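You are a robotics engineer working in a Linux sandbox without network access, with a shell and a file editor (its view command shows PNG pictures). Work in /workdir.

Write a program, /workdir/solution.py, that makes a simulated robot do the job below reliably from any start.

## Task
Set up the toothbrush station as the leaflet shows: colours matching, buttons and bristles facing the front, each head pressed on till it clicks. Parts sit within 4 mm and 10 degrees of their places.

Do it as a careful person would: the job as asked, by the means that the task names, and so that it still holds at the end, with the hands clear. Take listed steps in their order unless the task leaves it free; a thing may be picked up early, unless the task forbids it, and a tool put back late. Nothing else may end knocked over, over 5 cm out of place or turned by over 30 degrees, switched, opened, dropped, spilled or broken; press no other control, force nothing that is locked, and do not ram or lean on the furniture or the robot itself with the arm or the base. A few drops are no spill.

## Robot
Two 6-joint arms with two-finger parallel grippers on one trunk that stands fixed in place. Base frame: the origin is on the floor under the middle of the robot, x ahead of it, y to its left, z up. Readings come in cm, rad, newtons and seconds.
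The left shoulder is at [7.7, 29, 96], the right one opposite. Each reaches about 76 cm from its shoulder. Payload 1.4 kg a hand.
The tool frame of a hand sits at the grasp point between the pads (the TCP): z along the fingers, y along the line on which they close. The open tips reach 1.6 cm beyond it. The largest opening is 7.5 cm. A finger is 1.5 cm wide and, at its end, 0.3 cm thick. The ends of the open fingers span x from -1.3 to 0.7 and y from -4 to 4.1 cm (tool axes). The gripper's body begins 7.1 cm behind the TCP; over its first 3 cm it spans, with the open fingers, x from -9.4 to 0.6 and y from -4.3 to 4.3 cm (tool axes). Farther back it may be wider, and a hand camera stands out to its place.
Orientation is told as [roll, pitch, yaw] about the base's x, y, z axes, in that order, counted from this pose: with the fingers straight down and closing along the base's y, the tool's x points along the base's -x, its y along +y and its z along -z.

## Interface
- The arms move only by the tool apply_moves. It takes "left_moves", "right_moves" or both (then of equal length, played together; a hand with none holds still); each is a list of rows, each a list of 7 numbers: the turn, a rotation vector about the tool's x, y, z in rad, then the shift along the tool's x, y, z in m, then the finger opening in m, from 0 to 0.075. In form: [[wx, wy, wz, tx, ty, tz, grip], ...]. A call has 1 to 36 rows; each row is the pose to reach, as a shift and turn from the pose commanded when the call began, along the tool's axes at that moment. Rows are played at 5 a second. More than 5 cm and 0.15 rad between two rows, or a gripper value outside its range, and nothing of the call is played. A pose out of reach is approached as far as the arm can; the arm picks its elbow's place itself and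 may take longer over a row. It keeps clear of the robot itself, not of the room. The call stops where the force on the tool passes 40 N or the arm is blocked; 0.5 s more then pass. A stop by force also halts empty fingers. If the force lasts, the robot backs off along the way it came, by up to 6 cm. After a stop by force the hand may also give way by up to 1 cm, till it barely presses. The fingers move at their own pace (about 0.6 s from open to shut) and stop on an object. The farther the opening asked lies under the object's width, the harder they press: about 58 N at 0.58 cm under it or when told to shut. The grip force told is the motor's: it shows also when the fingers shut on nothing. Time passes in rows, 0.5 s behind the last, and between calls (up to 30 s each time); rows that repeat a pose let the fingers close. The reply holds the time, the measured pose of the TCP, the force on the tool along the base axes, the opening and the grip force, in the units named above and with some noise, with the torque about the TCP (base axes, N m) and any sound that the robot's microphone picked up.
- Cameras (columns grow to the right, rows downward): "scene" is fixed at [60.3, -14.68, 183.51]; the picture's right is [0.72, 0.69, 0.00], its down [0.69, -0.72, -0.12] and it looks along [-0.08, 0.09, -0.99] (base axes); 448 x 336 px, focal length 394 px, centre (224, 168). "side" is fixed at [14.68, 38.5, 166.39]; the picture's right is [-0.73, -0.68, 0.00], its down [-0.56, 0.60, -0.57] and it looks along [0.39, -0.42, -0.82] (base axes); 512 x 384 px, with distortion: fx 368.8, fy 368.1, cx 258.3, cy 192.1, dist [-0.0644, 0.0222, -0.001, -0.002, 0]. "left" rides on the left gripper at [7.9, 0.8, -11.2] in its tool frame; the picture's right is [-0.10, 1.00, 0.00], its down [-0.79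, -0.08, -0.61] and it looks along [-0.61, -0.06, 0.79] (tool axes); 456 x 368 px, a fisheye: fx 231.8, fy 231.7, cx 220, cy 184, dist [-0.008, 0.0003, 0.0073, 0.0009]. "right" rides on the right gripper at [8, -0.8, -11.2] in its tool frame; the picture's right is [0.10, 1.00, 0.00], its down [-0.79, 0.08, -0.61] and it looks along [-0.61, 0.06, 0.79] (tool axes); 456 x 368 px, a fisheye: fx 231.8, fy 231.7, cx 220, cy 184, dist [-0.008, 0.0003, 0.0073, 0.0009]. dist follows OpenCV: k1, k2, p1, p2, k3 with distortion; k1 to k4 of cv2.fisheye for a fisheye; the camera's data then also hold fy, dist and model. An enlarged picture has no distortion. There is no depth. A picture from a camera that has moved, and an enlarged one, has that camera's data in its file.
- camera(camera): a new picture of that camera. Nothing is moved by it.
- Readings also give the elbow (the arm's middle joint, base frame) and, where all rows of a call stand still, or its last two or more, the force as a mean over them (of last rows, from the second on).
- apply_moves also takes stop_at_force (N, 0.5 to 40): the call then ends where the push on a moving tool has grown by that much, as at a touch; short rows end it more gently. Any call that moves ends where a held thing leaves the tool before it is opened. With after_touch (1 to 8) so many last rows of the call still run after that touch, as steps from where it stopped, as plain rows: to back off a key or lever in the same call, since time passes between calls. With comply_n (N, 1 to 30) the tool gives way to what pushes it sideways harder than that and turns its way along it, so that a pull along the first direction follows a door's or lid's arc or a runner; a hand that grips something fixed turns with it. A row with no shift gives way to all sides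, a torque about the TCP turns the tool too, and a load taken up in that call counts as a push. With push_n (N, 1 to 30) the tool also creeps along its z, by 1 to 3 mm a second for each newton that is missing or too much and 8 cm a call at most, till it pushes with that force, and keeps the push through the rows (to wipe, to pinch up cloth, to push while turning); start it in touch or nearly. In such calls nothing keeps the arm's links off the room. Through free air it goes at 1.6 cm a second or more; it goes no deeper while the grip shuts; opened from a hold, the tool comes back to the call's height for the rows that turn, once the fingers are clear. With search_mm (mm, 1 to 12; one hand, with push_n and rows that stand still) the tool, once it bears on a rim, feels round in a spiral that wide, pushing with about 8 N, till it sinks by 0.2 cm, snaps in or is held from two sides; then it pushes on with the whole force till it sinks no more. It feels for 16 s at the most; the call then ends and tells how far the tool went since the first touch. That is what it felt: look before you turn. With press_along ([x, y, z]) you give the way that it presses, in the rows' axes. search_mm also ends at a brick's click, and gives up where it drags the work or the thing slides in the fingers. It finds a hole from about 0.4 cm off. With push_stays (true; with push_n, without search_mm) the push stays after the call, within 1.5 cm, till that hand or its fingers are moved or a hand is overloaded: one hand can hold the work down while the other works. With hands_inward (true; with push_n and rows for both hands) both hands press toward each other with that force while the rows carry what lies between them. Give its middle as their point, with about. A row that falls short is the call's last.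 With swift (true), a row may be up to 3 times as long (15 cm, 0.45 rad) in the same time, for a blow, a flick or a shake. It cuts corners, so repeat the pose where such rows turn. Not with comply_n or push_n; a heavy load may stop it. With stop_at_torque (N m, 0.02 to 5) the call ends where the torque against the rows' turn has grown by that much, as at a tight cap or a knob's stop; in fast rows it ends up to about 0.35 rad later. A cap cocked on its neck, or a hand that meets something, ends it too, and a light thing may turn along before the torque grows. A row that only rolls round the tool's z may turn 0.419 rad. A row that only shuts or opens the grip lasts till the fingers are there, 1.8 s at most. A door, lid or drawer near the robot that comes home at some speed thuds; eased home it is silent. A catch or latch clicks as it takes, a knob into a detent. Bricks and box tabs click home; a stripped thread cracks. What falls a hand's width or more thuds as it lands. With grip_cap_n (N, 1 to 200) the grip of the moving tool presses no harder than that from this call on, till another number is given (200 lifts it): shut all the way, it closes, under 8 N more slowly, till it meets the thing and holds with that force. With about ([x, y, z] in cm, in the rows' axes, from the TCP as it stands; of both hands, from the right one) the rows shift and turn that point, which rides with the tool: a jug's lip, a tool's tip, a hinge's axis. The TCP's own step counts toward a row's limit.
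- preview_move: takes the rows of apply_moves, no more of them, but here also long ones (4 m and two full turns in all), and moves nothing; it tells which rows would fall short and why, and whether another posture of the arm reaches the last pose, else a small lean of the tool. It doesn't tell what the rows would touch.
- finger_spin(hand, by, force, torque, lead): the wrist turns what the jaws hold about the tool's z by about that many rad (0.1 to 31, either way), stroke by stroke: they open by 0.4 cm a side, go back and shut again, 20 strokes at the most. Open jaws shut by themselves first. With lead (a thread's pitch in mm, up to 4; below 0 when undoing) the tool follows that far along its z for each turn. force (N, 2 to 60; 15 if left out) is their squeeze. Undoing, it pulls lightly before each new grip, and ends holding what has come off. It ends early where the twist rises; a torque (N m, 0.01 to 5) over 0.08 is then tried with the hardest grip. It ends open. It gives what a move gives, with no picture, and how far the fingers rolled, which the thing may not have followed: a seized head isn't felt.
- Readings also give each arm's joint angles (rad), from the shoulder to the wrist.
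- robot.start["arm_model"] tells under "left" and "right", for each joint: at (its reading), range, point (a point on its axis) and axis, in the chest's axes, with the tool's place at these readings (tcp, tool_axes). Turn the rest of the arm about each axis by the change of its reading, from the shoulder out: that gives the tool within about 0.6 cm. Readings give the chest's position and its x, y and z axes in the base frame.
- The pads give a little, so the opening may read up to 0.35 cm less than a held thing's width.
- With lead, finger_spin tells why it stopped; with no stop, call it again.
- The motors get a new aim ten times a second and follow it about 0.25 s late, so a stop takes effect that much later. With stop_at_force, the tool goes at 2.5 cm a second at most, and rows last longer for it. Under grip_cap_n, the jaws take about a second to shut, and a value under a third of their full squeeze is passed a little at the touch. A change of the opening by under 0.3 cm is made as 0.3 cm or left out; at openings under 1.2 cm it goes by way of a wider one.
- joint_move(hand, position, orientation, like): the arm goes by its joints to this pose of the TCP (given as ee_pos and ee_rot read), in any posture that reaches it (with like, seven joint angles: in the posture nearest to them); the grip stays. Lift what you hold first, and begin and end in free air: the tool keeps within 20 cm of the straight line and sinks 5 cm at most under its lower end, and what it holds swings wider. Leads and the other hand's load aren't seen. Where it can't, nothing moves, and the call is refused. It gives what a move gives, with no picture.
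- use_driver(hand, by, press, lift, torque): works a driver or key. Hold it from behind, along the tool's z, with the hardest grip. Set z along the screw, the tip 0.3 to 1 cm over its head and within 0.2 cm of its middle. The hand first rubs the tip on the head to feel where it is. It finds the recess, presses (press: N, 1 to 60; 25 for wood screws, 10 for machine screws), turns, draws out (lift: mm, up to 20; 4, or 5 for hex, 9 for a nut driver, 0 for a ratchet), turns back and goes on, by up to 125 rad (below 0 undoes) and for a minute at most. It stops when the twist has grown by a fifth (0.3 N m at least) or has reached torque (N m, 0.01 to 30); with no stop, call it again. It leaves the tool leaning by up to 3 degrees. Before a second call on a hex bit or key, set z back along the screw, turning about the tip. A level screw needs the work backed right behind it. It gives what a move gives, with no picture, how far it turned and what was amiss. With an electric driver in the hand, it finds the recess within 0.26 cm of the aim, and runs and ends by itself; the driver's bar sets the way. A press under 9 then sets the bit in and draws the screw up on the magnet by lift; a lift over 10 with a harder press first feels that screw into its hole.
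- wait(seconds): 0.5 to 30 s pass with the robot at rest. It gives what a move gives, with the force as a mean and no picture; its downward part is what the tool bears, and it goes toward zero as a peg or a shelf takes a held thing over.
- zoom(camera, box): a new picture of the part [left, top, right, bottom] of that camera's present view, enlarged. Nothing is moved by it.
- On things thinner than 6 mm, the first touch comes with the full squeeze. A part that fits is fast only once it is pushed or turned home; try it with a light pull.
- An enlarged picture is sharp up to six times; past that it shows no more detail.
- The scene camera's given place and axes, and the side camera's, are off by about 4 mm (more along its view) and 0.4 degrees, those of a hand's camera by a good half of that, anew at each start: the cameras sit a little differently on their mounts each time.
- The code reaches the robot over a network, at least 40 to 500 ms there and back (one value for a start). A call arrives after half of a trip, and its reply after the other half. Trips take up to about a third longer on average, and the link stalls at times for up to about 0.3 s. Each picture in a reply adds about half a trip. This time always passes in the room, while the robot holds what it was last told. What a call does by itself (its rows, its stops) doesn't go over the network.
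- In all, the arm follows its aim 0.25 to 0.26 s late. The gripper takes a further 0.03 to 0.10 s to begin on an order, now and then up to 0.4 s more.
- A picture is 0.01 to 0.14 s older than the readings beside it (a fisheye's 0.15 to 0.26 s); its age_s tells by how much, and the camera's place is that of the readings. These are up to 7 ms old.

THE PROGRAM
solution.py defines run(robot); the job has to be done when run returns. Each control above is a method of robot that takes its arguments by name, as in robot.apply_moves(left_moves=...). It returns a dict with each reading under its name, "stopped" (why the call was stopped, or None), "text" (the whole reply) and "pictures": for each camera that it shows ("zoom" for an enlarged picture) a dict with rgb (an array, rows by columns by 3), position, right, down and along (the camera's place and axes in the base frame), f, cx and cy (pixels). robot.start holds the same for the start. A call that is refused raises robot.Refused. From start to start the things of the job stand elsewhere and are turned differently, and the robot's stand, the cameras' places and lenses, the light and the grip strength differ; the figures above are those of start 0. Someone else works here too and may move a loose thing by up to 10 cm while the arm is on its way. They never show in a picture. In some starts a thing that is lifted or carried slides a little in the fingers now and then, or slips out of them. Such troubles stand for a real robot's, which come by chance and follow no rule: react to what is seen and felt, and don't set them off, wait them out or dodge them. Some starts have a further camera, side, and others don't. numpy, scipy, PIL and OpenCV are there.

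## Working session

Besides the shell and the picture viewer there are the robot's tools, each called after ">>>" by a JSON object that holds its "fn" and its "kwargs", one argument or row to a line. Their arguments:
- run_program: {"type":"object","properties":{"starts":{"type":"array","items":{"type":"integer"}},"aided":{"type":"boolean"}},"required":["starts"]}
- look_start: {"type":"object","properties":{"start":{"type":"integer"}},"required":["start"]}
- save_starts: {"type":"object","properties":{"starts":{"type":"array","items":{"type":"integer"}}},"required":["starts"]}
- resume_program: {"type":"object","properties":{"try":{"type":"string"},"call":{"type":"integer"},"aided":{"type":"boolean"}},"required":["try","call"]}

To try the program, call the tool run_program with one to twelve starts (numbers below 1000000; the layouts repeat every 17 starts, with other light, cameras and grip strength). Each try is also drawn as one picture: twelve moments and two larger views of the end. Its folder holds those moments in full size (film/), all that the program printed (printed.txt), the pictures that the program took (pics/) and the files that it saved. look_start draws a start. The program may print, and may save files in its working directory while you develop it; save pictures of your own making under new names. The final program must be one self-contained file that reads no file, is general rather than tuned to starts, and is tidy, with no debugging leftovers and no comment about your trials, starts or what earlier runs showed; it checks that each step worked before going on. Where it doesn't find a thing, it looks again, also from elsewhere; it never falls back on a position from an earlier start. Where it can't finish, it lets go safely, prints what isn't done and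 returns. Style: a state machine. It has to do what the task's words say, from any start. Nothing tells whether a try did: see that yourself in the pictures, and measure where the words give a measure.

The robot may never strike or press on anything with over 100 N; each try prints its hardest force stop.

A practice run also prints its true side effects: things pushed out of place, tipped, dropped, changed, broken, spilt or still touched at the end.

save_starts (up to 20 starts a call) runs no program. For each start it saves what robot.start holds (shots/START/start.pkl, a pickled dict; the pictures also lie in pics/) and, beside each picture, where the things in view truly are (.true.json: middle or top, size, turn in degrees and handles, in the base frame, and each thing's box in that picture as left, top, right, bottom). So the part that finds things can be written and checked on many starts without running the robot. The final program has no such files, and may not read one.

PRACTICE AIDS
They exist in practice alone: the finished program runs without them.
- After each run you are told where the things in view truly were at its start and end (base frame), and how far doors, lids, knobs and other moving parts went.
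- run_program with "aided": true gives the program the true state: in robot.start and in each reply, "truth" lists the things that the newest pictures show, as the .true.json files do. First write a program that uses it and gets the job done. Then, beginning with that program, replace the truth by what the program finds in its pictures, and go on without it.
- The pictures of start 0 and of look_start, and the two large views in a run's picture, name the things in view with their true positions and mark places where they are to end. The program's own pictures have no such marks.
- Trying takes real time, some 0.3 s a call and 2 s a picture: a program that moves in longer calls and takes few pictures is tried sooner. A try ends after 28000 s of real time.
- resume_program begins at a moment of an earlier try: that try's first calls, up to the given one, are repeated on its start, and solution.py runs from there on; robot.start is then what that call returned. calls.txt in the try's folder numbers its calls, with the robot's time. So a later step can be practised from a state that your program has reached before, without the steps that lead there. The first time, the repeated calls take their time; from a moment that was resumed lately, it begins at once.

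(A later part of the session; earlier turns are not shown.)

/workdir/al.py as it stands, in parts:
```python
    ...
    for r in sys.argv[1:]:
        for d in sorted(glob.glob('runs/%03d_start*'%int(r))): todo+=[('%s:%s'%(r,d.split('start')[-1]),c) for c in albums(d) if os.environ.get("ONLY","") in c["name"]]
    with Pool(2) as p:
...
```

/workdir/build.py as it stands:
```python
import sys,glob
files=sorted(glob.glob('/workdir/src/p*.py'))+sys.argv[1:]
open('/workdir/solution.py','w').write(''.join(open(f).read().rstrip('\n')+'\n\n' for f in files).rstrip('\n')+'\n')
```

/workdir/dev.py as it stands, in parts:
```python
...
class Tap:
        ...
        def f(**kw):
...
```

```bash
cd /workdir && cat src/p6_plan.py; sed -n 275,290p src/p2_shapes.py; grep -n "grip_cap_n': 35" -B14 -A14 runs/030_start87/log.txt | grep -A28 -m1 -B2 "FETCH" | cut -c1-220 | head -5
```

```text
# ------------------------------------------------------------------ planning

ROBOT_BODY = (Block([-60, -50, 0], [17, 50, 93]), Block([-60, -10, 0], [7, 10, 200]))
FAR = 3.0

# For each kind of part: the heights on its axis where it may be held, the best of them, and how
# far beyond the TCP its axis then lies.
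HOLDS = {"handle": ((1.3, 2.8, 4.3, 5.4, 6.5, 7.5, 8.7, 9.9, 11.3), 7.0, 0.3),
         "ring": ((0.5,), 0.5, 1.0),
         "head": ((0.8, 1.5, 2.0, 2.4, 3.1, 3.8), 2.2, 0.6),
         "timer": ((1.0, 2.5, 4.3, 6.0, 7.4), 6.5, 0.2),
         "beaker": ((1.6, 3.0, 4.4, 5.8, 7.0), 5.8, 0.0)}
PITCHES = np.arange(-150, 151, 5)
YAWS = np.arange(-180, 180, 10)
BACK_OFF = 4.5
SPARE = 1.2
LIFT = 3.2
DEAD_END = 20.0


def shape_distance(body, points):
    return np.min([part.distance(points) for part in body.solids], 0)


class Grasps:
    """The ways to hold a part: poses of the hand in the part's axes, by hold and by yaw."""

    def __init__(self, body, arm):
        (heights, best, depth), width = HOLDS[body.kind], WIDTH[body.kind]
        style, height, pitch, yaw = combinations(range(3), heights, PITCHES, YAWS)
        R, cos, sin = aim(pitch, yaw), np.cos(np.radians(pitch)), np.sin(np.radians(pitch))
        # Style 0 holds it deep in the pads. The others use the very tips, which then stay clear
        # of what it rests on: 1 if it lies, 2 if it is a ring that stands.
        overlap = width / 2 - 0.32
        depth = np.choose(style, [depth, 1.6 + (np.maximum(0.9 * cos, -0.7 * cos) - overlap)
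                                  / np.maximum(abs(sin), 0.1), 1.25])
        if body.kind == "ring":
            height = np.where(style == 2, 0.18, -0.1) + (1.6 - depth) * abs(cos) + np.maximum(0.7 * sin, -0.9 * sin)
            height = np.where(style == 1, best, height)
        self.hands = Pose(along(height, EZ) - along(depth, R[..., 2]), R)
        fits = np.choose(style, [True, (abs(sin) > 0.7) & (width < 3), (cos > 0.4) & (body.kind == "ring")])
        cost = (0.15 * (height - best)) ** 2 + 0.1 * (pitch < 0) + 0.4 * (style > 0)
        if body.kind == "head":
            cost += ramp(abs(pitch), 15, 70) + 1.5 * (abs(height - 2) > 1)
        else:
            cost += ramp(abs(pitch), 55, 150) + 2.0 * (body.kind == "handle") * (abs(height - best) > 3.5)
        self.cost = np.where(fits, cost, np.inf)
        shut, wide = arm.gripper_balls(width), arm.gripper_balls(width + SPARE)
        shut[FINGERS.stop:, 3] += 0.6
        for balls, back in ((shut, 0), (wide, 1), (wide, 2)):
            for live in batches(np.flatnonzero(np.isfinite(self.cost)), 1000):
                points = self.hands[live].out(balls[:, :3] - back * EZ)
                self.cost[live[(shape_distance(body, points) - balls[:, 3]).min(1) < -0.03]] = np.inf


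class Planner:
    """Finds postures and paths that keep the arms clear of everything known."""

    def __init__(self, world):
        self.world, self.grasps = world, {}
        self.rng = np.random.default_rng(0)
        self.sides = [arm.points[0, 1] + 9 * arm.sign for arm in (world.arms["right"], world.arms["left"])]
        self.obstructed = {side: [] for side in world.arms}

    def widen(self, points):
        """Notes that there is no wall as far to the sides as these points."""
        self.sides = [min(self.sides[0], points[:, 1].min()), max(self.sides[1], points[:, 1].max())]

    def other(self, arm):
        return self.world.arms["right" if arm.side == "left" else "left"]

    def load(self, arm):
        return next((b for b in self.world.bodies.values() if b.parent == arm.side), None)

    def room_gaps(self, centres, radii, skip=()):
        """How far each ball is from the walls, the table and the things on it, up to FAR."""
        world = self.world
        gaps = np.minimum(centres[..., 1] - self.sides[0], self.sides[1] - centres[..., 1])
        gaps = np.minimum(gaps, centres[..., 2] - world.pose("table").p[2])
        gaps, radii = np.minimum(gaps - radii, FAR), np.broadcast_to(radii, gaps.shape)
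        for body in world.bodies.values():
            if body.name in skip or world.carried(body.name) or not body.solids:
                continue
            pose = world.pose(body.name)
            low, high = (corner + FAR * k for corner, k in zip(body.bounds(pose), (-1, 1)))
            close = np.nonzero((centres[..., 2] - radii < high[2]) & (centres[..., 1] - radii < high[1])
                               & (centres[..., 1] + radii > low[1]) & (centres[..., 0] + radii > low[0]))
            points, sizes, found = pose.into(centres[close]), radii[close], gaps[close]
            for part in body.solids if len(points) else ():
                near = np.flatnonzero(norm(points - part.centre) < part.size + sizes + found)
                found[near] = np.minimum(found[near], part.distance(points[near]) - sizes[near])
            gaps[close] = found
        return gaps

    def room(self, arm, q, opening, skip=(), passing=False):
        """For each posture: the room that the arm has, as a share of what it should have.
        On the way it should have more, and its load and the other arm count as well."""
        hands, joints = arm.frames(q)
        balls, (links, link_radii) = arm.gripper_balls(opening), arm.link_balls(joints)
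        if passing and self.load(arm):
            skin = self.load(arm).local.out(self.load(arm).skin)
            balls = np.vstack([np.c_[skin, np.zeros(len(skin))], balls])
        centres = np.concatenate([links[:, 7:], hands.out(balls[:, :3])], 1)
        radii = np.r_[link_radii[7:], balls[:, 3]]
        wish = np.interp(radii, (0.15, 1.0, 4.0), (1.5, 1.8, 2.8) if passing else (0.5, 1.2, 2.5))
        gaps = self.room_gaps(centres, radii, skip)
        for block in ROBOT_BODY:
            gaps = np.minimum(gaps, block.distance(centres) - radii)
        ends = np.stack([centres[:, -1], hands.p], 1)
        room = np.minimum((gaps / wish).min(1), norm(ends[:, :, None] - links[:, None, :13]).min((1, 2)) - 7)
        if passing:
            theirs, their_radii = self.other(arm).balls()
            mine, bulky = (radii > 1.3) | (radii < 0.2), (their_radii > 1.3) | (their_radii < 0.2)
            apart = norm(centres[:, mine, None] - theirs[bulky]) - radii[mine, None] - their_radii[bulky]
            room = np.minimum(room, apart.min((1, 2)) / 4 - 0.25)
        for posture in self.obstructed[arm.side]:
            room = np.minimum(room, norm((q - posture) * (10, 10, 10, 4, 2, 2)))
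        return room

    def parking(self, arm):
        """A high posture that leaves the middle free: as far to the arm's side as there is room."""
        postures = np.tile(arm.solve(Pose([32, arm.points[0, 1], 105], aim(20))), (7, 1))
        postures[:, 0] += arm.sign * arm.axes[0, 2] * np.radians(np.linspace(30, 0, 7))
        return postures[np.argmax(np.minimum(self.room(arm, postures, OPEN), 1.05))]

    # ---- paths

    def route(self, arm, goal, opening):
        """The corners of a clear path in joint space from where the arm is to a posture: the
        first with room to spare, else the roomiest. None if there is none."""
        ends = np.array([arm.q, goal])
        first, last = self.room(arm, ends, opening, passing=True)
        best, best_room = None, min(first, last, 0.55) - 0.08
        for corners in self.detours(arm, ends) if last >= 0 else ():
            path = between(corners, 0.03)
            tools = arm.chain(path)[0]
            way = np.r_[0, np.cumsum(norm(np.diff(tools.p, axis=0)))]
            least = np.minimum(first + 0.06 * way, last + 0.06 * (way[-1] - way)) - 0.08
            room = self.room(arm, path, opening, passing=True)
            if (room > np.minimum(least, 0.9)).all():
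                return corners[1:]
            if room.min() > best_room and (room > np.minimum(least, 0.5)).all():
                best, best_room = corners[1:], room.min()
        return best

    def detours(self, arm, ends):
        """Paths between two postures: the straight one, then ones by ever wider ways round."""
        yield ends
        hands = arm.frames(ends)[0]
        for size in (3, 5, 8, 12, 18, 25):
            rises = [size * EZ, size * (EZ - 0.6 * EX), size * (0.7 * EZ - 0.7 * hands.axis)]
            rises += list(size * (0.6 * EZ + 0.6 * self.rng.normal(size=(8, 2, 3))))
            for rise in rises:
                up, down = hands.shifted(rise)
                straight = Pose.join([line(hands[0], up, 5), line(up, down, 9), line(down, hands[1], 5)])[:-1]
                for vias in map(arm.joints_for, (up, down, hands.shifted(rise), straight)):
                    if np.any(arm.leeway(vias) > 0):
                        yield np.vstack([ends[0], vias[arm.leeway(vias) > 0], ends[1]])
        for _ in range(60):
            vias = ends + self.rng.normal(size=(2, 6)) * 0.25 - (0, 0.35, 0, 0, 0, 0)
            if arm.leeway(vias).min() > 0:
                yield np.vstack([ends[0], vias, ends[1]])

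    # ---- views

    def vantages(self, arm, points, distance, cost_of_way, but, lowest):
        """Postures from which the arm's camera sees these points, the best first, with the hand
        and its camera above the height lowest. cost_of_way judges the way the camera looks."""
        target = points.mean(0)
        pitch, yaw, aside, scale = combinations(np.arange(-10, 101, 11), np.arange(-96, 97, 12),
                                                (-0.45, 0, 0.45), (0.8, 1, 1.3, 1.7))
        R = aim(pitch, yaw)
        way = turned(R, unit(np.c_[0 * aside - 0.25, aside, 0 * aside + 0.97]))
        eyes = target - along(distance * scale, way)
        hands = Pose(eyes - R @ arm.mount.p, R)
        q = arm.joints_for(hands)
        allowed = (arm.leeway(q) > 0.08) & (np.minimum(eyes[:, 2], hands.p[:, 2]) > lowest)
        cost = np.where(allowed, cost_of_way(way) + abs(np.log(scale)) + 0.4 * abs(aside)
                        + 0.08 * norm(q - arm.q), np.inf)
        order = np.argsort(cost)[:np.isfinite(cost).sum()]
        for batch in batches(order, 60):
            for i in batch[self.room(arm, q[batch], arm.grip, passing=True) > 1]:
                if self.world.hidden(points, eyes[i], but, [self.other(arm)]).mean() < 0.25:
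                    yield q[i]

    # ---- grasps

    def stance_cost(self, arm, body, hands, lift=LIFT):
        """What it costs to take or leave a part with the hand at each of these poses: to go between there
        and above it with the part, to go between there and behind it without, and to shut there."""
        stations = [(0, 0, SPARE), (lift, 0, 0), (0, BACK_OFF, SPARE), (0, BACK_OFF / 3, SPARE), (lift / 2, 0, 0)]
        cost = 3 * hands.R[:, 2, 1] ** 2 + np.where(hands.axis[:, 2] > 0.2, np.inf, 0)
        cost[(arm.leeway(arm.solve(hands)) < -0.1) | (abs(hands.R[:, 2, 1]) > 0.6)] = np.inf
        postures = np.zeros((len(stations), len(cost), 6))
        for k, (rise, back, _) in enumerate(stations):
            live = np.flatnonzero(np.isfinite(cost))
            postures[k, live] = arm.joints_for(hands[live].shifted(rise * EZ - back * hands.axis[live]))
            leeway = arm.leeway(postures[k, live])
            cost[live] += np.where(leeway > 0.04, 0.3 * ramp(leeway, 0.5, 0) ** 2, np.inf)
            cost[live] += ramp(postures[k, live, ELBOW], 0.75, STRETCHED) ** 2
        for k, (_, _, spare) in enumerate(stations):
            for live in batches(np.flatnonzero(np.isfinite(cost)), 1000):
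                room = self.room(arm, postures[k, live], WIDTH[body.kind] + spare, [body.name])
                cost[live] += np.where(room > 0.25, ramp(room, 1.1, 0) ** 2, np.inf)
        for live in batches(np.flatnonzero(np.isfinite(cost)), 1000):
            cost[live[self.room(arm, postures[0, live], WIDTH[body.kind], [body.name]) < -0.15]] = np.inf
        for posture in self.obstructed[arm.side]:
            cost += ramp(norm(postures - posture).min(0), 0.7, 0.1)
        return cost

    def opening(self, arm, body, hand):
        """How far to open the fingers to take a part: generously, if there is room."""
        postures = arm.joints_for(hand.shifted(along([0, -1.5, -3], hand.axis)))
        openings = np.minimum(WIDTH[body.kind] + SPARE + np.array([1.0, 0.5, 0]), OPEN)
        return max(openings, key=lambda opening: min(self.room(arm, postures, opening, [body.name]).min(), 0.5))

    def ways_to_hold(self, body, arm):
        if (body.kind, arm.side) not in self.grasps:
            self.grasps[body.kind, arm.side] = Grasps(body, arm)
        return self.grasps[body.kind, arm.side]

    def grasp_costs(self, arm, body, pose, lift=LIFT):
        """The cost of each way to hold a part at this pose, by hold and by yaw."""
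        grasps = self.ways_to_hold(body, arm)
        cost, live = grasps.cost / 2, np.flatnonzero(np.isfinite(grasps.cost))
        cost[live] += self.stance_cost(arm, body, pose @ grasps.hands[live], lift)
        return cost.reshape(-1, len(YAWS))

    def goal_costs(self, body, goal, turn_cost, lift):
        """For each arm: the cost of each way to hold a part that is to be left at a goal.
        turn_cost says what it costs, by YAWS, to leave it turned there."""
        straight = [self.grasp_costs(arm, body, goal, lift) for arm in self.world.arms.values()]
        return [np.min([np.roll(costs, -yaw // 10, 1) + extra for yaw, extra in zip(YAWS, turn_cost)], 0)
                for costs in straight]

    def staging_costs(self, arm, body, stages, costs):
        """For each of some poses of a part: the cheapest way to hold it there, with its cost."""
        grasps, costs = self.ways_to_hold(body, arm), costs.flatten()
        live, balls = np.flatnonzero(np.isfinite(costs)), arm.gripper_balls(WIDTH[body.kind] + SPARE)
        hands = stages[0] @ grasps.hands[live]
        lowest = (hands.out(balls[:, :3])[..., 2] - balls[:, 3]).min(1) - stages[0].out(body.skin)[:, 2].min()
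        costs[live] += np.where((hands.axis[:, 2] < -0.3) & (lowest > 0.15), 6 * hands.R[:, 2, 1] ** 2, np.inf)
        jumbled = costs + self.rng.uniform(0, 0.7, len(costs))
        best = np.argsort(jumbled)[:min(14, np.isfinite(costs).sum())]
        found = np.full((len(stages.p), len(best) + 1), np.inf)
        if len(best):
            stage, way = combinations(range(len(stages.p)), best)
            found[:, :-1] = (costs[way] + self.stance_cost(arm, body, stages[stage] @ grasps.hands[way])).reshape(
                len(found), -1)
        return found.min(1), np.r_[best, 0][found.argmin(1)]

    @staticmethod
    def attitudes(body, grasp):
        """The ways a part may be put down from a grasp: standing, and lying under the hand."""
        side = unit(cross(EZ, grasp.R[:, 1]))
        up = -side * np.sign(side @ grasp.axis + 1e-6)
        return ([np.eye(3)] * (body.kind != "handle")
                + [np.array([EZ, cross(up, EZ), up])] * (body.kind != "ring"))

    def detour(self, body, points):
        return norm(points - self.world.middle(body.name)) + norm(points - self.world.pose("board").p)

    def flat_poses(self, body, attitude, spots, count):
        """Poses of a part in this attitude on some of these spots: on the table, or well on the board."""
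        board, chance = self.world.pose("board"), np.exp(-self.detour(body, spots) / 14)
        places = self.rng.choice(spots, count, p=chance / chance.sum())
        yaws = self.rng.uniform(0, 360, count)
        if body.kind == "handle":
            yaws[::4] = heading(board.R[:, 0])
        poses = Pose(places + self.rng.uniform(-0.7, 0.7, (count, 3)) * (1, 1, 0), yawed(yaws) @ attitude)
        poses = poses.shifted(-square_to(poses.R @ body.middle, EZ) - (body.skin @ attitude[2]).min() * EZ)
        footing = board.into(poses.out(body.skin[::5]))[..., :2]
        return poses[(abs(footing) < np.array(BOARD_HALF) - 0.6).all((1, 2)) | (places[:, 2] < board.p[2] - 0.5)]

    def leaning_poses(self, attitude, count):
        """Poses of a handle that lies with its foot on the table and its neck on the board's front edge."""
        neck, y = self.rng.uniform((8.6, 3 - BOARD_HALF[1]), (10.2, BOARD_HALF[1] - 3), (count, 2)).T
        R = turn(along(-np.arcsin(BOARD_HEIGHT / neck), EY)) @ attitude
        over_edge = along(y, EY) + (-BOARD_HALF[0], 0, WIDTH["handle"] / 2)
        return self.world.pose("board") @ Pose(over_edge - along(neck, R[..., 2]), R)

    def stages(self, body, attitude, spots):
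        """Free poses for a part in this attitude, and their costs. A good one is near, and one
        from which the part cannot roll toward the table's edge."""
        poses, firm = self.flat_poses(body, attitude, spots, 9000), KDTree(spots[:, :2])
        if body.kind == "handle":
            poses = Pose.join([poses, self.leaning_poses(attitude, 1500)])
        middles, roll = poses.out(body.middle), cross(poses.axis, EZ)
        astray = firm.query((middles + 8 * np.array([roll, -roll]))[..., :2])[0].max(0)
        costs = (0.015 * self.detour(body, middles) + 0.15 * np.maximum(astray - 1, 0)
                 + (3.0 if body.kind == "handle" else 0.5) * abs(roll @ self.world.pose("board").R[:, 0]))
        fits = firm.query(poses.p[:, :2])[0] < 6.5
        for live in batches(np.flatnonzero(fits), 1000):
            fits[live] = self.room_gaps(poses[live].out(body.skin) + EZ, 0, [body.name]).min(1) > 0.97
        best = np.flatnonzero(fits)[np.argsort((costs - 0.8 * self.rng.gumbel(size=len(costs)))[fits])[:300]]
        return poses[best], costs[best]

    def best_stage(self, body, stages, costs, leave):
        """The cost and the index of the stage that is best, given the move from there to the goal.
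        Where no stage has such a move, chance has a say, so that the next try begins differently."""
        live = np.flatnonzero(np.isfinite(costs))
        if not len(live):
            return np.inf, 0
        onward = [self.staging_costs(arm, body, stages[live], at_goal)[0]
                  for arm, at_goal in zip(self.world.arms.values(), leave)]
        costs = costs[live] + np.min(onward + [DEAD_END + self.rng.uniform(0, 1.5, len(live))], 0)
        return costs.min(), live[costs.argmin()]

    def transfer(self, body, leave, spots, aside=False):
        """The next move that brings a part toward a goal with the costs leave: an arm, the hand's
        pose in the part's axes, and where to put it down on the way (None: at the goal, unless
        it is to go aside). None if there is no such move."""
        arms = list(self.world.arms.values())
        take = [self.grasp_costs(arm, body, self.world.pose(body.name)) for arm in arms]
        options = [(np.inf if aside else (a + b).min(), arm, (a + b).argmin(), None)
                   for arm, a, b in zip(arms, take, leave)]
        if aside or (min(option[0] for option in options) > 2.5 and np.min(leave) < np.inf):
            for arm, costs in zip(arms, take):
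                options += self.staged_options(arm, body, costs, leave, spots) if costs.min() < np.inf else []
        cost, arm, way, stage = min(options, key=lambda option: option[0])
        return (arm, self.ways_to_hold(body, arm).hands[way], stage) if cost < np.inf else None

    def staged_options(self, arm, body, take, leave, spots):
        """Moves that put a part down, standing or lying, on its way to the goal."""
        least = np.inf
        for attitude in self.attitudes(body, self.ways_to_hold(body, arm).hands[take.argmin()]) * 3:
            stages, costs = self.stages(body, attitude, spots)
            if len(costs) and least > 3.5:
                first, ways = self.staging_costs(arm, body, stages, take)
                cost, best = self.best_stage(body, stages, costs + first, leave)
                least = min(least, cost)
                yield 1.5 + cost, arm, ways[best], stages[best]

    def resting_place(self, arm, body, leave, spots):
        """A free pose in which the arm can put down the part that it holds, or None."""
        grasp, options = body.local.inverse(), [(np.inf, None)]
        for attitude in self.attitudes(body, grasp):
            stages, costs = self.stages(body, attitude, spots)
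            costs += np.min([self.stance_cost(arm, body, stages.shifted(gap * EZ) @ grasp) + 2 * DEAD_END * gap
                             for gap in (0, 0.5, 1.0, 2.0, 4.0)], 0)
            if np.isfinite(costs).any():
                cost, best = self.best_stage(body, stages, costs, leave)
                options.append((cost, stages[best]))
        return min(options, key=lambda option: option[0])[1]

def station_shape(colours):
    liners = [Lathe([(0, 0, c), (0, 1.8, c), (0.1, 1.8, c), (0.1, 0, None)], Pose(at), False, from_above)
              for at, c in zip(SOCKETS, colours)]
    return [Block([-4.4, -14, -STATION_HEIGHT], [4.4, 14, 0], "white")] + liners


def board_shape():
    cradles = [Block([x - 0.42, y - 1.72, 0], [x + 0.42, y + 1.72, 1.6])
               for x in (-6.2, 0.25) for y in (21.2, 27.4, 33.6)]
    pegs = [Lathe([(0, 0, None), (0, r, None), (height, r, None), (height, 0, None)], Pose([x, y, 0]))
            for x in (-6, 0, 6) for y, r, height in ((-18.5, 0.8, 0.9), (-25, 0.22, 1.8))]
    return [Block([-10, -39, -BOARD_HEIGHT], [10, 39, 0], "board", outline=True)] + cradles + pegs


def leaflet_shape():
128-== PLAN #89  cpu61 real431
129-   plan pH left h6.6 p80 y20 None
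130-== FETCH #89 pH cpu66 real448
131-  #90 t210 r n10 d24.98 g7.50  [ 30.9  -36.84 105.07] F [-0.5  0.4  0.1] op 7.5 0.0   
132-  #91 t213 l n13 d32.78 g4.80  [47.16 28.99 82.25] F [-3.5 -0.9 -0.2] op 4.79 0.0   
```

```bash
cd /workdir && python3 build.py && wc solution.py && head -30 solution.py && tail -5 solution.py && grep -n "open(\|pickle\|truth\|imwrite" solution.py; cp solution.py tmp/final_a.py
```

```text
  2691  16109 135267 solution.py
"""Sets up the toothbrush station as its leaflet shows: the handles into the sockets of their colours,
then the rings, the heads, the sand timer and the beaker.

A state machine (Task, at the end) takes one part at a time: it finds, fetches, carries, aligns,
inserts, presses and releases it, and looks whether it sits. Everything is measured by fitting the
outlines of known shapes to pictures from the hands' cameras. One Kalman filter (World) keeps the
poses of all things together with the errors of both arms, and a Planner chooses grasps and paths
that keep clear of what is known. Where no one grasp leads to a part's seat, the part is put down on
the way and taken anew.
"""

import enum
import functools
import itertools

import cv2
import numpy as np
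from scipy import ndimage
from scipy.spatial import KDTree
from scipy.spatial.transform import Rotation

EX, EY, EZ = np.eye(3)
FINGERS_DOWN = np.diag([-1.0, 1.0, -1.0])
SKEWS = np.cross(np.eye(3), np.eye(3)[:, None]).reshape(3, 9)


# ------------------------------------------------------------------ geometry
# Lengths are in cm. Vectors, rotations and poses may come singly or in arrays.

def dot(a, b):
        return State.END


def run(robot):
    Task(robot).run()
```

>>> {"fn": "run_program", "kwargs": {
  "starts": [102,103,104,105,106,107,108,109,110,111,112,113]
}}

```text
start 102: the program ran to its end; ended at 1322 s after 864 calls; force stops 0; side effects: none; picture: runs/032_start102/film.png
truly, at the start (base frame, cm): toothbrush handle middle [53.0, 26.4, 77.0], turned -90.0 degrees; name ring middle [47.0, -19.5, 76.5], turned -90.0 degrees; toothbrush handle middle [53.0, 20.2, 77.0], turned -90.0 degrees; name ring middle [59.0, -19.5, 76.5], turned -90.0 degrees; toothbrush handle middle [53.0, 32.6, 77.0], turned -90.0 degrees; name ring middle [53.0, -19.5, 76.5], turned -90.0 degrees; sand timer middle [64.8, -32.9, 78.3], turned -176.0 degrees; rinsing beaker middle [49.3, -31.9, 79.6], turned -19.0 degrees; brush head middle [58.8, -26.0, 78.9], turned -80.0 degrees; brush head middle [52.8, -26.0, 78.9], turned -98.0 degrees; brush head middle [46.8, -26.0, 78.9], turned -86.0 degrees; bathroom door middle [5.0, 66.9, 99.9], turned to 0.0 degrees (shut 0.0, open 100.0)
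truly, at the end (base frame, cm): toothbrush handle middle [52.6, 9.5, 84.3], turned -90.0 degrees; name ring middle [52.6, 9.5, 90.1], turned -57.0 degrees; toothbrush handle middle [52.7, 4.3, 84.3], turned -90.0 degrees; name ring middle [52.7, 4.3, 90.1], turned -23.0 degrees; toothbrush handle middle [52.6, -1.0, 84.3], turned -90.0 degrees; name ring middle [52.6, -1.0, 90.1], turned -82.0 degrees; sand timer middle [52.6, -5.5, 80.5], turned -32.0 degrees; rinsing beaker middle [52.7, -10.9, 80.6], turned 138.0 degrees; brush head middle [52.5, 4.3, 94.2], turned -89.0 degrees; brush head middle [52.4, -1.0, 94.2], turned -90.0 degrees; brush head middle [52.4, 9.5, 94.2], turned -89.0 degrees; bathroom door middle [5.0, 66.9, 99.9], turned to 0.0 degrees (shut 0.0, open 100.0)
truly, parts that move: bathroom door turns from 0 (shut) to 100 (open) degrees: 0 at the start, 0 to 0 on the way, 0 at the end
The station is set up.

start 103: the program ran to its end; ended at 1274 s after 817 calls; force stops 0; side effects: none; picture: runs/032_start103/film.png
truly, at the start (base frame, cm): toothbrush handle middle [48.0, 36.4, 77.0], turned -90.0 degrees; name ring middle [42.0, -9.5, 76.5], turned -90.0 degrees; toothbrush handle middle [48.0, 30.2, 77.0], turned -90.0 degrees; name ring middle [54.0, -9.5, 76.5], turned -90.0 degrees; toothbrush handle middle [48.0, 42.6, 77.0], turned -90.0 degrees; name ring middle [48.0, -9.5, 76.5], turned -90.0 degrees; sand timer middle [35.4, -26.5, 78.3], turned 125.0 degrees; rinsing beaker middle [65.9, -30.4, 76.7], turned 87.0 degrees; brush head middle [53.8, -16.0, 78.9], turned -80.0 degrees; brush head middle [47.8, -16.0, 78.9], turned -98.0 degrees; brush head middle [41.8, -16.0, 78.9], turned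 -86.0 degrees; toothbrush station middle [47.0, 9.0, 76.7], turned -90.0 degrees; toothbrush board middle [48.0, 9.0, 75.4], turned -90.0 degrees
truly, at the end (base frame, cm): toothbrush handle middle [47.6, 19.5, 84.3], turned -92.0 degrees; name ring middle [47.6, 19.5, 90.1], turned -114.0 degrees; toothbrush handle middle [47.6, 14.3, 84.3], turned -92.0 degrees; name ring middle [47.6, 14.3, 90.1], turned -155.0 degrees; toothbrush handle middle [47.7, 9.1, 84.3], turned -91.0 degrees; name ring middle [47.7, 9.1, 90.1], turned -70.0 degrees; sand timer middle [47.7, 4.5, 80.5], turned 167.0 degrees; rinsing beaker middle [47.7, -1.0, 80.6], turned 140.0 degrees; brush head middle [47.5, 9.1, 94.2], turned -88.0 degrees; brush head middle [47.4, 19.5, 94.2], turned -92.0 degrees; brush head middle [47.4, 14.3, 94.2], turned -93.0 degrees
Setback: stopped in row 7 (right hand): the held thing left the tool; the commanded pose is now the measured one
Setback: stopped in row 12 (right hand): the held thing left the tool; the commanded pose is now the measured one
The station is set up.

start 104: the program ran to its end; ended at 1603 s after 853 calls; force stops 0; side effects: none; picture: runs/032_start104/film.png
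truly, at the start (base frame, cm): toothbrush handle middle [48.0, 36.4, 77.0], turned -90.0 degrees; name ring middle [42.0, -9.5, 76.5], turned -90.0 degrees; toothbrush handle middle [48.0, 30.2, 77.0], turned -90.0 degrees; name ring middle [54.0, -9.5, 76.5], turned -90.0 degrees; toothbrush handle middle [48.0, 42.6, 77.0], turned -90.0 degrees; name ring middle [48.0, -9.5, 76.5], turned -90.0 degrees; sand timer middle [62.6, -9.9, 75.1], turned 91.0 degrees; rinsing beaker middle [46.9, -24.1, 79.6], turned 69.0 degrees; brush head middle [53.8, -16.0, 78.9], turned -80.0 degrees; brush head middle [47.8, -16.0, 78.9], turned -98.0 degrees; brush head middle [41.8, -16.0, 78.9], turned -86.0 degrees; toothbrush station middle [47.0, 9.0, 76.7], turned -90.0 degrees; toothbrush board middle [48.0, 9.0, 75.4], turned -90.0 degrees; toothbrush leaflet middle [76.2, 17.2, 87.3], turned -70.0 degrees
truly, at the end (base frame, cm): toothbrush handle middle [47.6, 19.5, 84.3], turned -91.0 degrees; name ring middle [47.6, 19.4, 90.1], turned -79.0 degrees; toothbrush handle middle [47.6, 14.3, 84.3], turned -90.0 degrees; name ring middle [47.6, 14.2, 90.1], turned -144.0 degrees; toothbrush handle middle [47.7, 9.0, 84.3], turned -93.0 degrees; name ring middle [47.7, 9.0, 90.1], turned -140.0 degrees; sand timer middle [47.6, 4.5, 80.5], turned -164.0 degrees; rinsing beaker middle [47.7, -1.0, 80.6], turned 81.0 degrees; brush head middle [47.4, 9.0, 94.2], turned -93.0 degrees; brush head middle [47.4, 14.2, 94.2], turned -84.0 degrees; brush head middle [47.4, 19.5, 94.2], turned -92.0 degrees; bathroom door middle [0.0, 76.9, 99.9], turned to 0.0 degrees (shut 0.0, open 100.0)
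truly, parts that move: bathroom door turns from 0 (shut) to 100 (open) degrees: 0 at the start, 0 to 0 on the way, 0 at the end
Setback: stopped in row 4 (right hand): the held thing left the tool; the commanded pose is now the measured one
The station is set up.

start 105: the program ran to its end; ended at 993 s after 669 calls; force stops 0; side effects: none; picture: runs/032_start105/film.png
truly, at the start (base frame, cm): toothbrush handle middle [43.0, 41.4, 77.0], turned -90.0 degrees; name ring middle [37.0, -4.5, 76.5], turned -90.0 degrees; toothbrush handle middle [43.0, 35.2, 77.0], turned -90.0 degrees; name ring middle [49.0, -4.5, 76.5], turned -90.0 degrees; toothbrush handle middle [43.0, 47.6, 77.0], turned -90.0 degrees; name ring middle [43.0, -4.5, 76.5], turned -90.0 degrees; sand timer middle [45.8, -17.1, 79.5], turned 89.0 degrees; rinsing beaker middle [29.4, -19.1, 78.4], turned -91.0 degrees; brush head middle [48.8, -11.0, 78.9], turned -80.0 degrees; brush head middle [42.8, -11.0, 78.9], turned -98.0 degrees; brush head middle [36.8, -11.0, 78.9], turned -86.0 degrees; toothbrush station middle [42.0, 14.0, 76.7], turned -90.0 degrees; toothbrush board middle [43.0, 14.0, 75.4], turned -90.0 degrees
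truly, at the end (base frame, cm): toothbrush handle middle [42.7, 24.5, 84.3], turned -90.0 degrees; name ring middle [42.6, 24.5, 90.1], turned -128.0 degrees; toothbrush handle middle [42.7, 19.3, 84.3], turned -90.0 degrees; name ring middle [42.7, 19.3, 90.1], turned -153.0 degrees; toothbrush handle middle [42.7, 14.2, 84.3], turned -90.0 degrees; name ring middle [42.7, 14.1, 90.1], turned -103.0 degrees; sand timer middle [42.6, 9.6, 80.5], turned -166.0 degrees; rinsing beaker middle [42.6, 4.0, 80.6], turned -96.0 degrees; brush head middle [42.5, 19.3, 94.2], turned -88.0 degrees; brush head middle [42.5, 14.2, 94.2], turned -88.0 degrees; brush head middle [42.5, 24.5, 94.2], turned -87.0 degrees; toothbrush station middle [42.0, 14.0, 76.7], turned -90.0 degrees; toothbrush board middle [43.0, 14.0, 75.4], turned -90.0 degrees
The station is set up.

start 106: the program ran to its end; ended at 1307 s after 804 calls; force stops 0; side effects: none; picture: runs/032_start106/film.png
truly, at the start (base frame, cm): toothbrush handle middle [53.0, 26.4, 77.0], turned -90.0 degrees; name ring middle [47.0, -19.5, 76.5], turned -90.0 degrees; toothbrush handle middle [53.0, 20.2, 77.0], turned -90.0 degrees; name ring middle [59.0, -19.5, 76.5], turned -90.0 degrees; toothbrush handle middle [53.0, 32.6, 77.0], turned -90.0 degrees; name ring middle [53.0, -19.5, 76.5], turned -90.0 degrees; sand timer middle [68.0, -27.9, 75.1], turned 89.0 degrees; rinsing beaker middle [38.8, -26.3, 78.4], turned 46.0 degrees; brush head middle [58.8, -26.0, 78.9], turned -80.0 degrees; brush head middle [52.8, -26.0, 78.9], turned -98.0 degrees; brush head middle [46.8, -26.0, 78.9], turned -86.0 degrees; toothbrush station middle [52.0, -1.0, 76.7], turned -90.0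 degrees; toothbrush board middle [53.0, -1.0, 75.4], turned -90.0 degrees
truly, at the end (base frame, cm): toothbrush handle middle [52.6, 9.4, 84.3], turned -91.0 degrees; name ring middle [52.5, 9.4, 90.1], turned -55.0 degrees; toothbrush handle middle [52.6, 4.2, 84.3], turned -90.0 degrees; name ring middle [52.5, 4.2, 90.1], turned -73.0 degrees; toothbrush handle middle [52.7, -0.9, 84.3], turned -91.0 degrees; name ring middle [52.6, -0.9, 90.1], turned -16.0 degrees; sand timer middle [52.6, -5.5, 80.5], turned 79.0 degrees; rinsing beaker middle [52.6, -11.0, 80.6], turned 178.0 degrees; brush head middle [52.5, -0.9, 94.2], turned -91.0 degrees; brush head middle [52.4, 4.2, 94.2], turned -86.0 degrees; brush head middle [52.4, 9.4, 94.2], turned -86.0 degrees; bathroom door middle [5.0, 66.9, 99.9], turned to 0.0 degrees (shut 0.0, open 100.0)
truly, parts that move: bathroom door turns from 0 (shut) to 100 (open) degrees: 0 at the start, 0 to 0 on the way, 0 at the end
The station is set up.

start 107: the program ran to its end; ended at 952 s after 655 calls; force stops 0; side effects: none; picture: runs/032_start107/film.png
truly, at the start (base frame, cm): toothbrush handle middle [43.0, 36.4, 77.0], turned -90.0 degrees; name ring middle [37.0, -9.5, 76.5], turned -90.0 degrees; toothbrush handle middle [43.0, 30.2, 77.0], turned -90.0 degrees; name ring middle [49.0, -9.5, 76.5], turned -90.0 degrees; toothbrush handle middle [43.0, 42.6, 77.0], turned -90.0 degrees; name ring middle [43.0, -9.5, 76.5], turned -90.0 degrees; sand timer middle [29.3, -24.0, 78.3], turned 11.0 degrees; rinsing beaker middle [36.8, -23.9, 79.6], turned 150.0 degrees; brush head middle [48.8, -16.0, 78.9], turned -80.0 degrees; brush head middle [42.8, -16.0,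 78.9], turned -98.0 degrees; brush head middle [36.8, -16.0, 78.9], turned -86.0 degrees; toothbrush station middle [42.0, 9.0, 76.7], turned -90.0 degrees; toothbrush board middle [43.0, 9.0, 75.4], turned -90.0 degrees; toothbrush leaflet middle [69.9, 21.3, 87.3], turned -80.0 degrees
truly, at the end (base frame, cm): toothbrush handle middle [42.6, 19.5, 84.3], turned -90.0 degrees; name ring middle [42.6, 19.4, 90.1], turned -137.0 degrees; toothbrush handle middle [42.6, 14.3, 84.3], turned -91.0 degrees; name ring middle [42.6, 14.3, 90.1], turned -161.0 degrees; toothbrush handle middle [42.5, 9.1, 84.3], turned -91.0 degrees; name ring middle [42.5, 9.0, 90.1], turned -140.0 degrees; sand timer middle [42.6, 4.6, 80.5], turned 17.0 degrees; rinsing beaker middle [42.6, -1.1, 80.6], turned -135.0 degrees; brush head middle [42.3, 9.1, 94.2], turned -94.0 degrees; brush head middle [42.4, 14.3, 94.2], turned -90.0 degrees; brush head middle [42.4, 19.5, 94.2], turned -90.0 degrees; toothbrush station middle [42.0, 9.0, 76.7], turned -90.0 degrees
The station is set up.

start 108: the program ran to its end; ended at 1248 s after 733 calls; force stops 0; side effects: none; picture: runs/032_start108/film.png
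truly, at the start (base frame, cm): toothbrush handle middle [43.0, 36.4, 77.0], turned -90.0 degrees; name ring middle [37.0, -9.5, 76.5], turned -90.0 degrees; toothbrush handle middle [43.0, 30.2, 77.0], turned -90.0 degrees; name ring middle [49.0, -9.5, 76.5], turned -90.0 degrees; toothbrush handle middle [43.0, 42.6, 77.0], turned -90.0 degrees; name ring middle [43.0, -9.5, 76.5], turned -90.0 degrees; sand timer middle [41.5, -24.4, 79.5], turned -146.0 degrees; rinsing beaker middle [59.9, -13.0, 78.4], turned -173.0 degrees; brush head middle [48.8, -16.0, 78.9], turned -80.0 degrees; brush head middle [42.8, -16.0, 78.9], turned -98.0 degrees; brush head middle [36.8, -16.0, 78.9], turned -86.0 degrees; toothbrush station middle [42.0, 9.0, 76.7], turned -90.0 degrees; toothbrush board middle [43.0, 9.0, 75.4], turned -90.0 degrees
truly, at the end (base frame, cm): toothbrush handle middle [42.7, 19.5, 84.3], turned -90.0 degrees; name ring middle [42.7, 19.5, 90.1], turned -95.0 degrees; toothbrush handle middle [42.6, 14.2, 84.3], turned -91.0 degrees; name ring middle [42.6, 14.2, 90.1], turned -33.0 degrees; toothbrush handle middle [42.6, 9.1, 84.3], turned -90.0 degrees; name ring middle [42.6, 9.1, 90.1], turned -66.0 degrees; sand timer middle [42.6, 4.5, 80.5], turned -35.0 degrees; rinsing beaker middle [42.6, -1.1, 80.6], turned -89.0 degrees; brush head middle [42.4, 14.2, 94.2], turned -88.0 degrees; brush head middle [42.4, 9.1, 94.2], turned -88.0 degrees; brush head middle [42.5, 19.5, 94.2], turned -91.0 degrees
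The station is set up.

start 109: the program ran to its end; ended at 1028 s after 697 calls; force stops 0; side effects: none; picture: runs/032_start109/film.png
truly, at the start (base frame, cm): toothbrush handle middle [48.0, 26.4, 77.0], turned -90.0 degrees; name ring middle [42.0, -19.5, 76.5], turned -90.0 degrees; toothbrush handle middle [48.0, 20.2, 77.0], turned -90.0 degrees; name ring middle [54.0, -19.5, 76.5], turned -90.0 degrees; toothbrush handle middle [48.0, 32.6, 77.0], turned -90.0 degrees; name ring middle [48.0, -19.5, 76.5], turned -90.0 degrees; sand timer middle [34.2, -31.4, 78.3], turned -40.0 degrees; rinsing beaker middle [66.8, -29.3, 76.7], turned -84.0 degrees; brush head middle [53.8, -26.0, 78.9], turned -80.0 degrees; brush head middle [47.8, -26.0, 78.9], turned -98.0 degrees; brush head middle [41.8, -26.0, 78.9], turned -86.0 degrees; toothbrush station middle [47.0, -1.0, 76.7], turned -90.0 degrees; toothbrush board middle [48.0, -1.0, 75.4], turned -90.0 degrees
truly, at the end (base frame, cm): toothbrush handle middle [47.7, 9.5, 84.3], turned -90.0 degrees; name ring middle [47.7, 9.5, 90.1], turned -128.0 degrees; toothbrush handle middle [47.6, 4.2, 84.3], turned -90.0 degrees; name ring middle [47.6, 4.2, 90.1], turned 30.0 degrees; toothbrush handle middle [47.7, -0.9, 84.3], turned -91.0 degrees; name ring middle [47.7, -0.9, 90.1], turned 6.0 degrees; sand timer middle [47.6, -5.4, 80.5], turned -17.0 degrees; rinsing beaker middle [47.6, -11.0, 80.6], turned -48.0 degrees; brush head middle [47.5, -0.9, 94.2], turned -92.0 degrees; brush head middle [47.4, 4.2, 94.2], turned -91.0 degrees; brush head middle [47.5, 9.5, 94.2], turned -87.0 degrees; bathroom door middle [0.0, 66.9, 99.9], turned to 0.0 degrees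 (shut 0.0, open 100.0)
truly, parts that move: bathroom door turns from 0 (shut) to 100 (open) degrees: 0 at the start, 0 to 0 on the way, 0 at the end
The station is set up.

start 110: the program ran to its end; ended at 1400 s after 791 calls; force stops 0; side effects: none; picture: runs/032_start110/film.png
truly, at the start (base frame, cm): toothbrush handle middle [58.0, 26.4, 77.0], turned -90.0 degrees; name ring middle [52.0, -19.5, 76.5], turned -90.0 degrees; toothbrush handle middle [58.0, 20.2, 77.0], turned -90.0 degrees; name ring middle [64.0, -19.5, 76.5], turned -90.0 degrees; toothbrush handle middle [58.0, 32.6, 77.0], turned -90.0 degrees; name ring middle [58.0, -19.5, 76.5], turned -90.0 degrees; sand timer middle [44.5, -29.0, 78.3], turned 19.0 degrees; rinsing beaker middle [65.6, -34.2, 79.6], turned 5.0 degrees; brush head middle [63.8, -26.0, 78.9], turned -80.0 degrees; brush head middle [57.8, -26.0, 78.9], turned -98.0 degrees; brush head middle [51.8, -26.0, 78.9], turned -86.0 degrees; toothbrush station middle [57.0, -1.0, 76.7], turned -90.0 degrees; toothbrush board middle [58.0, -1.0, 75.4], turned -90.0 degrees
truly, at the end (base frame, cm): toothbrush handle middle [57.6, 9.4, 84.3], turned -90.0 degrees; name ring middle [57.6, 9.4, 90.1], turned -74.0 degrees; toothbrush handle middle [57.6, 4.2, 84.3], turned -91.0 degrees; name ring middle [57.6, 4.2, 90.1], turned -55.0 degrees; toothbrush handle middle [57.7, -0.9, 84.3], turned -90.0 degrees; name ring middle [57.7, -0.9, 90.1], turned -50.0 degrees; sand timer middle [57.6, -5.5, 80.5], turned 116.0 degrees; rinsing beaker middle [57.7, -11.0, 80.6], turned 131.0 degrees; brush head middle [57.4, 4.2, 94.2], turned -89.0 degrees; brush head middle [57.5, -0.9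, 94.2], turned -95.0 degrees; brush head middle [57.4, 9.4, 94.2], turned -89.0 degrees; bathroom door middle [10.0, 66.9, 99.9], turned to 0.0 degrees (shut 0.0, open 100.0)
truly, parts that move: bathroom door turns from 0 (shut) to 100 (open) degrees: 0 at the start, 0 to 0 on the way, 0 at the end
The station is set up.

start 111: the program ran to its end; ended at 1166 s after 700 calls; force stops 0; side effects: none; picture: runs/032_start111/film.png
truly, at the start (base frame, cm): toothbrush handle middle [48.0, 26.4, 77.0], turned -90.0 degrees; name ring middle [42.0, -19.5, 76.5], turned -90.0 degrees; toothbrush handle middle [48.0, 20.2, 77.0], turned -90.0 degrees; name ring middle [54.0, -19.5, 76.5], turned -90.0 degrees; toothbrush handle middle [48.0, 32.6, 77.0], turned -90.0 degrees; name ring middle [48.0, -19.5, 76.5], turned -90.0 degrees; sand timer middle [60.3, -21.7, 78.3], turned -4.0 degrees; rinsing beaker middle [38.6, -32.1, 79.6], turned 14.0 degrees; brush head middle [53.8, -26.0, 78.9], turned -80.0 degrees; brush head middle [47.8, -26.0, 78.9], turned -98.0 degrees; brush head middle [41.8, -26.0, 78.9], turned -86.0 degrees; toothbrush station middle [47.0, -1.0, 76.7], turned -90.0 degrees; toothbrush board middle [48.0, -1.0, 75.4], turned -90.0 degrees
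truly, at the end (base frame, cm): toothbrush handle middle [47.6, 9.6, 84.3], turned -91.0 degrees; name ring middle [47.7, 9.6, 90.1], turned -76.0 degrees; toothbrush handle middle [47.6, 4.3, 84.3], turned -90.0 degrees; name ring middle [47.6, 4.3, 90.1], turned -71.0 degrees; toothbrush handle middle [47.7, -0.9, 84.3], turned -90.0 degrees; name ring middle [47.7, -0.9, 90.1], turned -69.0 degrees; sand timer middle [47.6, -5.4, 80.5], turned 94.0 degrees; rinsing beaker middle [47.7, -11.0, 80.6], turned 114.0 degrees; brush head middle [47.4, 4.3, 94.2], turned -87.0 degrees; brush head middle [47.5, -0.9, 94.2], turned -93.0 degrees; brush head middle [47.4, 9.6, 94.2], turned -93.0 degrees; bathroom door middle [0.0, 66.9, 99.9], turned to 0.0 degrees (shut 0.0, open 100.0)
truly, parts that move: bathroom door turns from 0 (shut) to 100 (open) degrees: 0 at the start, 0 to 0 on the way, 0 at the end
The station is set up.

start 112: the program ran to its end; ended at 1045 s after 713 calls; force stops 0; side effects: none; picture: runs/032_start112/film.png
truly, at the start (base frame, cm): toothbrush handle middle [48.0, 31.4, 77.0], turned -90.0 degrees; name ring middle [42.0, -14.5, 76.5], turned -90.0 degrees; toothbrush handle middle [48.0, 25.2, 77.0], turned -90.0 degrees; name ring middle [54.0, -14.5, 76.5], turned -90.0 degrees; toothbrush handle middle [48.0, 37.6, 77.0], turned -90.0 degrees; name ring middle [48.0, -14.5, 76.5], turned -90.0 degrees; sand timer middle [51.1, -26.0, 79.5], turned 61.0 degrees; rinsing beaker middle [33.7, -16.7, 78.4], turned 9.0 degrees; brush head middle [53.8, -21.0, 78.9], turned -80.0 degrees; brush head middle [47.8, -21.0, 78.9], turned -98.0 degrees; brush head middle [41.8, -21.0, 78.9], turned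 -86.0 degrees; toothbrush station middle [47.0, 4.0, 76.7], turned -90.0 degrees; toothbrush board middle [48.0, 4.0, 75.4], turned -90.0 degrees
truly, at the end (base frame, cm): toothbrush handle middle [47.6, 14.5, 84.3], turned -94.0 degrees; name ring middle [47.5, 14.5, 90.1], turned -95.0 degrees; toothbrush handle middle [47.6, 9.2, 84.3], turned -91.0 degrees; name ring middle [47.6, 9.2, 90.1], turned -3.0 degrees; toothbrush handle middle [47.6, 4.1, 84.3], turned -91.0 degrees; name ring middle [47.5, 4.0, 90.1], turned -52.0 degrees; sand timer middle [47.7, -0.5, 80.5], turned -162.0 degrees; rinsing beaker middle [47.6, -5.9, 80.6], turned 20.0 degrees; brush head middle [47.4, 4.1, 94.2], turned -87.0 degrees; brush head middle [47.4, 9.2, 94.2], turned -87.0 degrees; brush head middle [47.4, 14.5, 94.2], turned -84.0 degrees; bathroom door middle [0.0, 71.9, 99.9], turned to 0.0 degrees (shut 0.0, open 100.0)
truly, parts that move: bathroom door turns from 0 (shut) to 100 (open) degrees: 0 at the start, 0 to 0 on the way, 0 at the end
Setback: the teal handle is not where it was
The station is set up.

start 113: the program ran to its end; ended at 1246 s after 816 calls; force stops 0; side effects: none; picture: runs/032_start113/film.png
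truly, at the start (base frame, cm): toothbrush handle middle [53.0, 41.4, 77.0], turned -90.0 degrees; name ring middle [47.0, -4.5, 76.5], turned -90.0 degrees; toothbrush handle middle [53.0, 35.2, 77.0], turned -90.0 degrees; name ring middle [59.0, -4.5, 76.5], turned -90.0 degrees; toothbrush handle middle [53.0, 47.6, 77.0], turned -90.0 degrees; name ring middle [53.0, -4.5, 76.5], turned -90.0 degrees; sand timer middle [38.7, -8.3, 75.1], turned -90.0 degrees; rinsing beaker middle [51.4, -16.6, 79.6], turned -103.0 degrees; brush head middle [58.8, -11.0, 78.9], turned -80.0 degrees; brush head middle [52.8, -11.0, 78.9], turned -98.0 degrees; brush head middle [46.8, -11.0, 78.9], turned -86.0 degrees; bathroom door middle [5.0, 81.9, 99.9], turned to 0.0 degrees (shut 0.0, open 100.0); toothbrush station middle [52.0, 14.0, 76.7], turned -90.0 degrees; toothbrush board middle [53.0, 14.0, 75.4], turned -90.0 degrees
truly, at the end (base frame, cm): toothbrush handle middle [52.6, 24.5, 84.3], turned -90.0 degrees; name ring middle [52.6, 24.4, 90.1], turned -115.0 degrees; toothbrush handle middle [52.6, 19.3, 84.3], turned -90.0 degrees; name ring middle [52.6, 19.2, 90.1], turned -145.0 degrees; toothbrush handle middle [52.6, 14.2, 84.3], turned -89.0 degrees; name ring middle [52.6, 14.2, 90.1], turned -135.0 degrees; sand timer middle [52.7, 9.6, 80.5], turned 116.0 degrees; rinsing beaker middle [52.6, 4.0, 80.6], turned 9.0 degrees; brush head middle [52.4, 14.2, 94.2], turned -94.0 degrees; brush head middle [52.4, 19.2, 94.2], turned -89.0 degrees; brush head middle [52.4, 24.5, 94.2], turned -91.0 degrees
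truly, parts that move: bathroom door turns from 0 (shut) to 100 (open) degrees: 0 at the start, 0 to 0 on the way, 0 at the end
Setback: stopped in row 8 (left hand): the held thing left the tool; the commanded pose is now the measured one
The station is set up.
```

```bash
cd /workdir && ls runs/032_start103 runs/032_start103/film; ls runs/032_start103/pics | tail -8; tail -5 runs/032_start103/calls.txt; for s in $(seq 102 113); do echo $s snap:$(grep -ci "snap" runs/032_start$s/calls.txt) thud:$(grep -ci thud runs/032_start$s/calls.txt); done; cat mont.py
```

```text
runs/032_start103:
calls.txt
film
film.png
pics
printed.txt
solution.py

runs/032_start103/film:
00_0s.png
01_36s.png
02_96s.png
03_140s.png
04_211s.png
05_302s.png
06_434s.png
07_599s.png
08_829s.png
09_969s.png
10_1138s.png
11_1274s.png
861_zoom.json
861_zoom.png
864_zoom.json
864_zoom.png
867_zoom.json
867_zoom.png
872_zoom.json
872_zoom.png
813 1264.6 s apply_moves
814 1268.3 s apply_moves
815 1269.6 s wait
816 1269.7 s zoom
817 1273.8 s apply_moves
102 snap:0 thud:0
103 snap:0 thud:0
104 snap:0 thud:0
105 snap:0 thud:0
106 snap:0 thud:0
107 snap:0 thud:0
108 snap:0 thud:0
109 snap:0 thud:0
110 snap:0 thud:0
111 snap:0 thud:0
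112 snap:0 thud:0
113 snap:0 thud:0
import sys,cv2,numpy as np,os
def mont(files,out,cols=3,scale=1.0,label=True):
    ims=[cv2.imread(f) if isinstance(f,str) else f for f in files]
    h=max(i.shape[0] for i in ims);w=max(i.shape[1] for i in ims)
    T=[]
    for f,i in zip(files,ims):
        t=np.zeros((h,w,3),np.uint8);t[:i.shape[0],:i.shape[1]]=i
        t=cv2.resize(t,None,fx=scale,fy=scale,interpolation=cv2.INTER_CUBIC if scale>1 else cv2.INTER_AREA)
        if label and isinstance(f,str): cv2.putText(t,os.path.basename(f)[:-4],(3,14),0,0.5,(0,0,255),1)
        T.append(t)
    while len(T)%cols:T.append(T[0]*0)
    cv2.imwrite(out,np.vstack([np.hstack(T[r:r+cols]) for r in range(0,len(T),cols)]))
if __name__=='__main__':
    mont(sys.argv[4:],sys.argv[1],int(sys.argv[2]),float(sys.argv[3]))
```

```bash
cd /workdir && cat > endv.py <<'E'
# endv.py run : the program's last pictures (final review) of each start
import sys,glob,cv2,numpy as np
from mont import mont
ds=sorted(glob.glob('runs/%03d_start*'%int(sys.argv[1])),key=lambda d:int(d.split('start')[1]))
for k in range(0,len(ds),6):
    rows=[]
    for d in ds[k:k+6]:
        fs=sorted(glob.glob(d+'/pics/*_zoom.png'),key=lambda f:int(f.split('/')[-1].split('_')[0]))
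        pick=[fs[i] for i in (-16,-13,-10,-7,-4,-1)]
        ims=[cv2.resize(cv2.imread(f),(250,250),interpolation=cv2.INTER_AREA) for f in pick]
        r=np.hstack(ims); r=np.uint8(np.clip((r/255.)**0.7*255,0,255)); cv2.putText(r,d.split('start')[1],(3,20),0,0.7,(0,0,255),2); rows.append(r)
    cv2.imwrite('tmp/end%d.png'%(k//6),np.vstack(rows))
E
python3 endv.py 32
```

```text
(no output)
```

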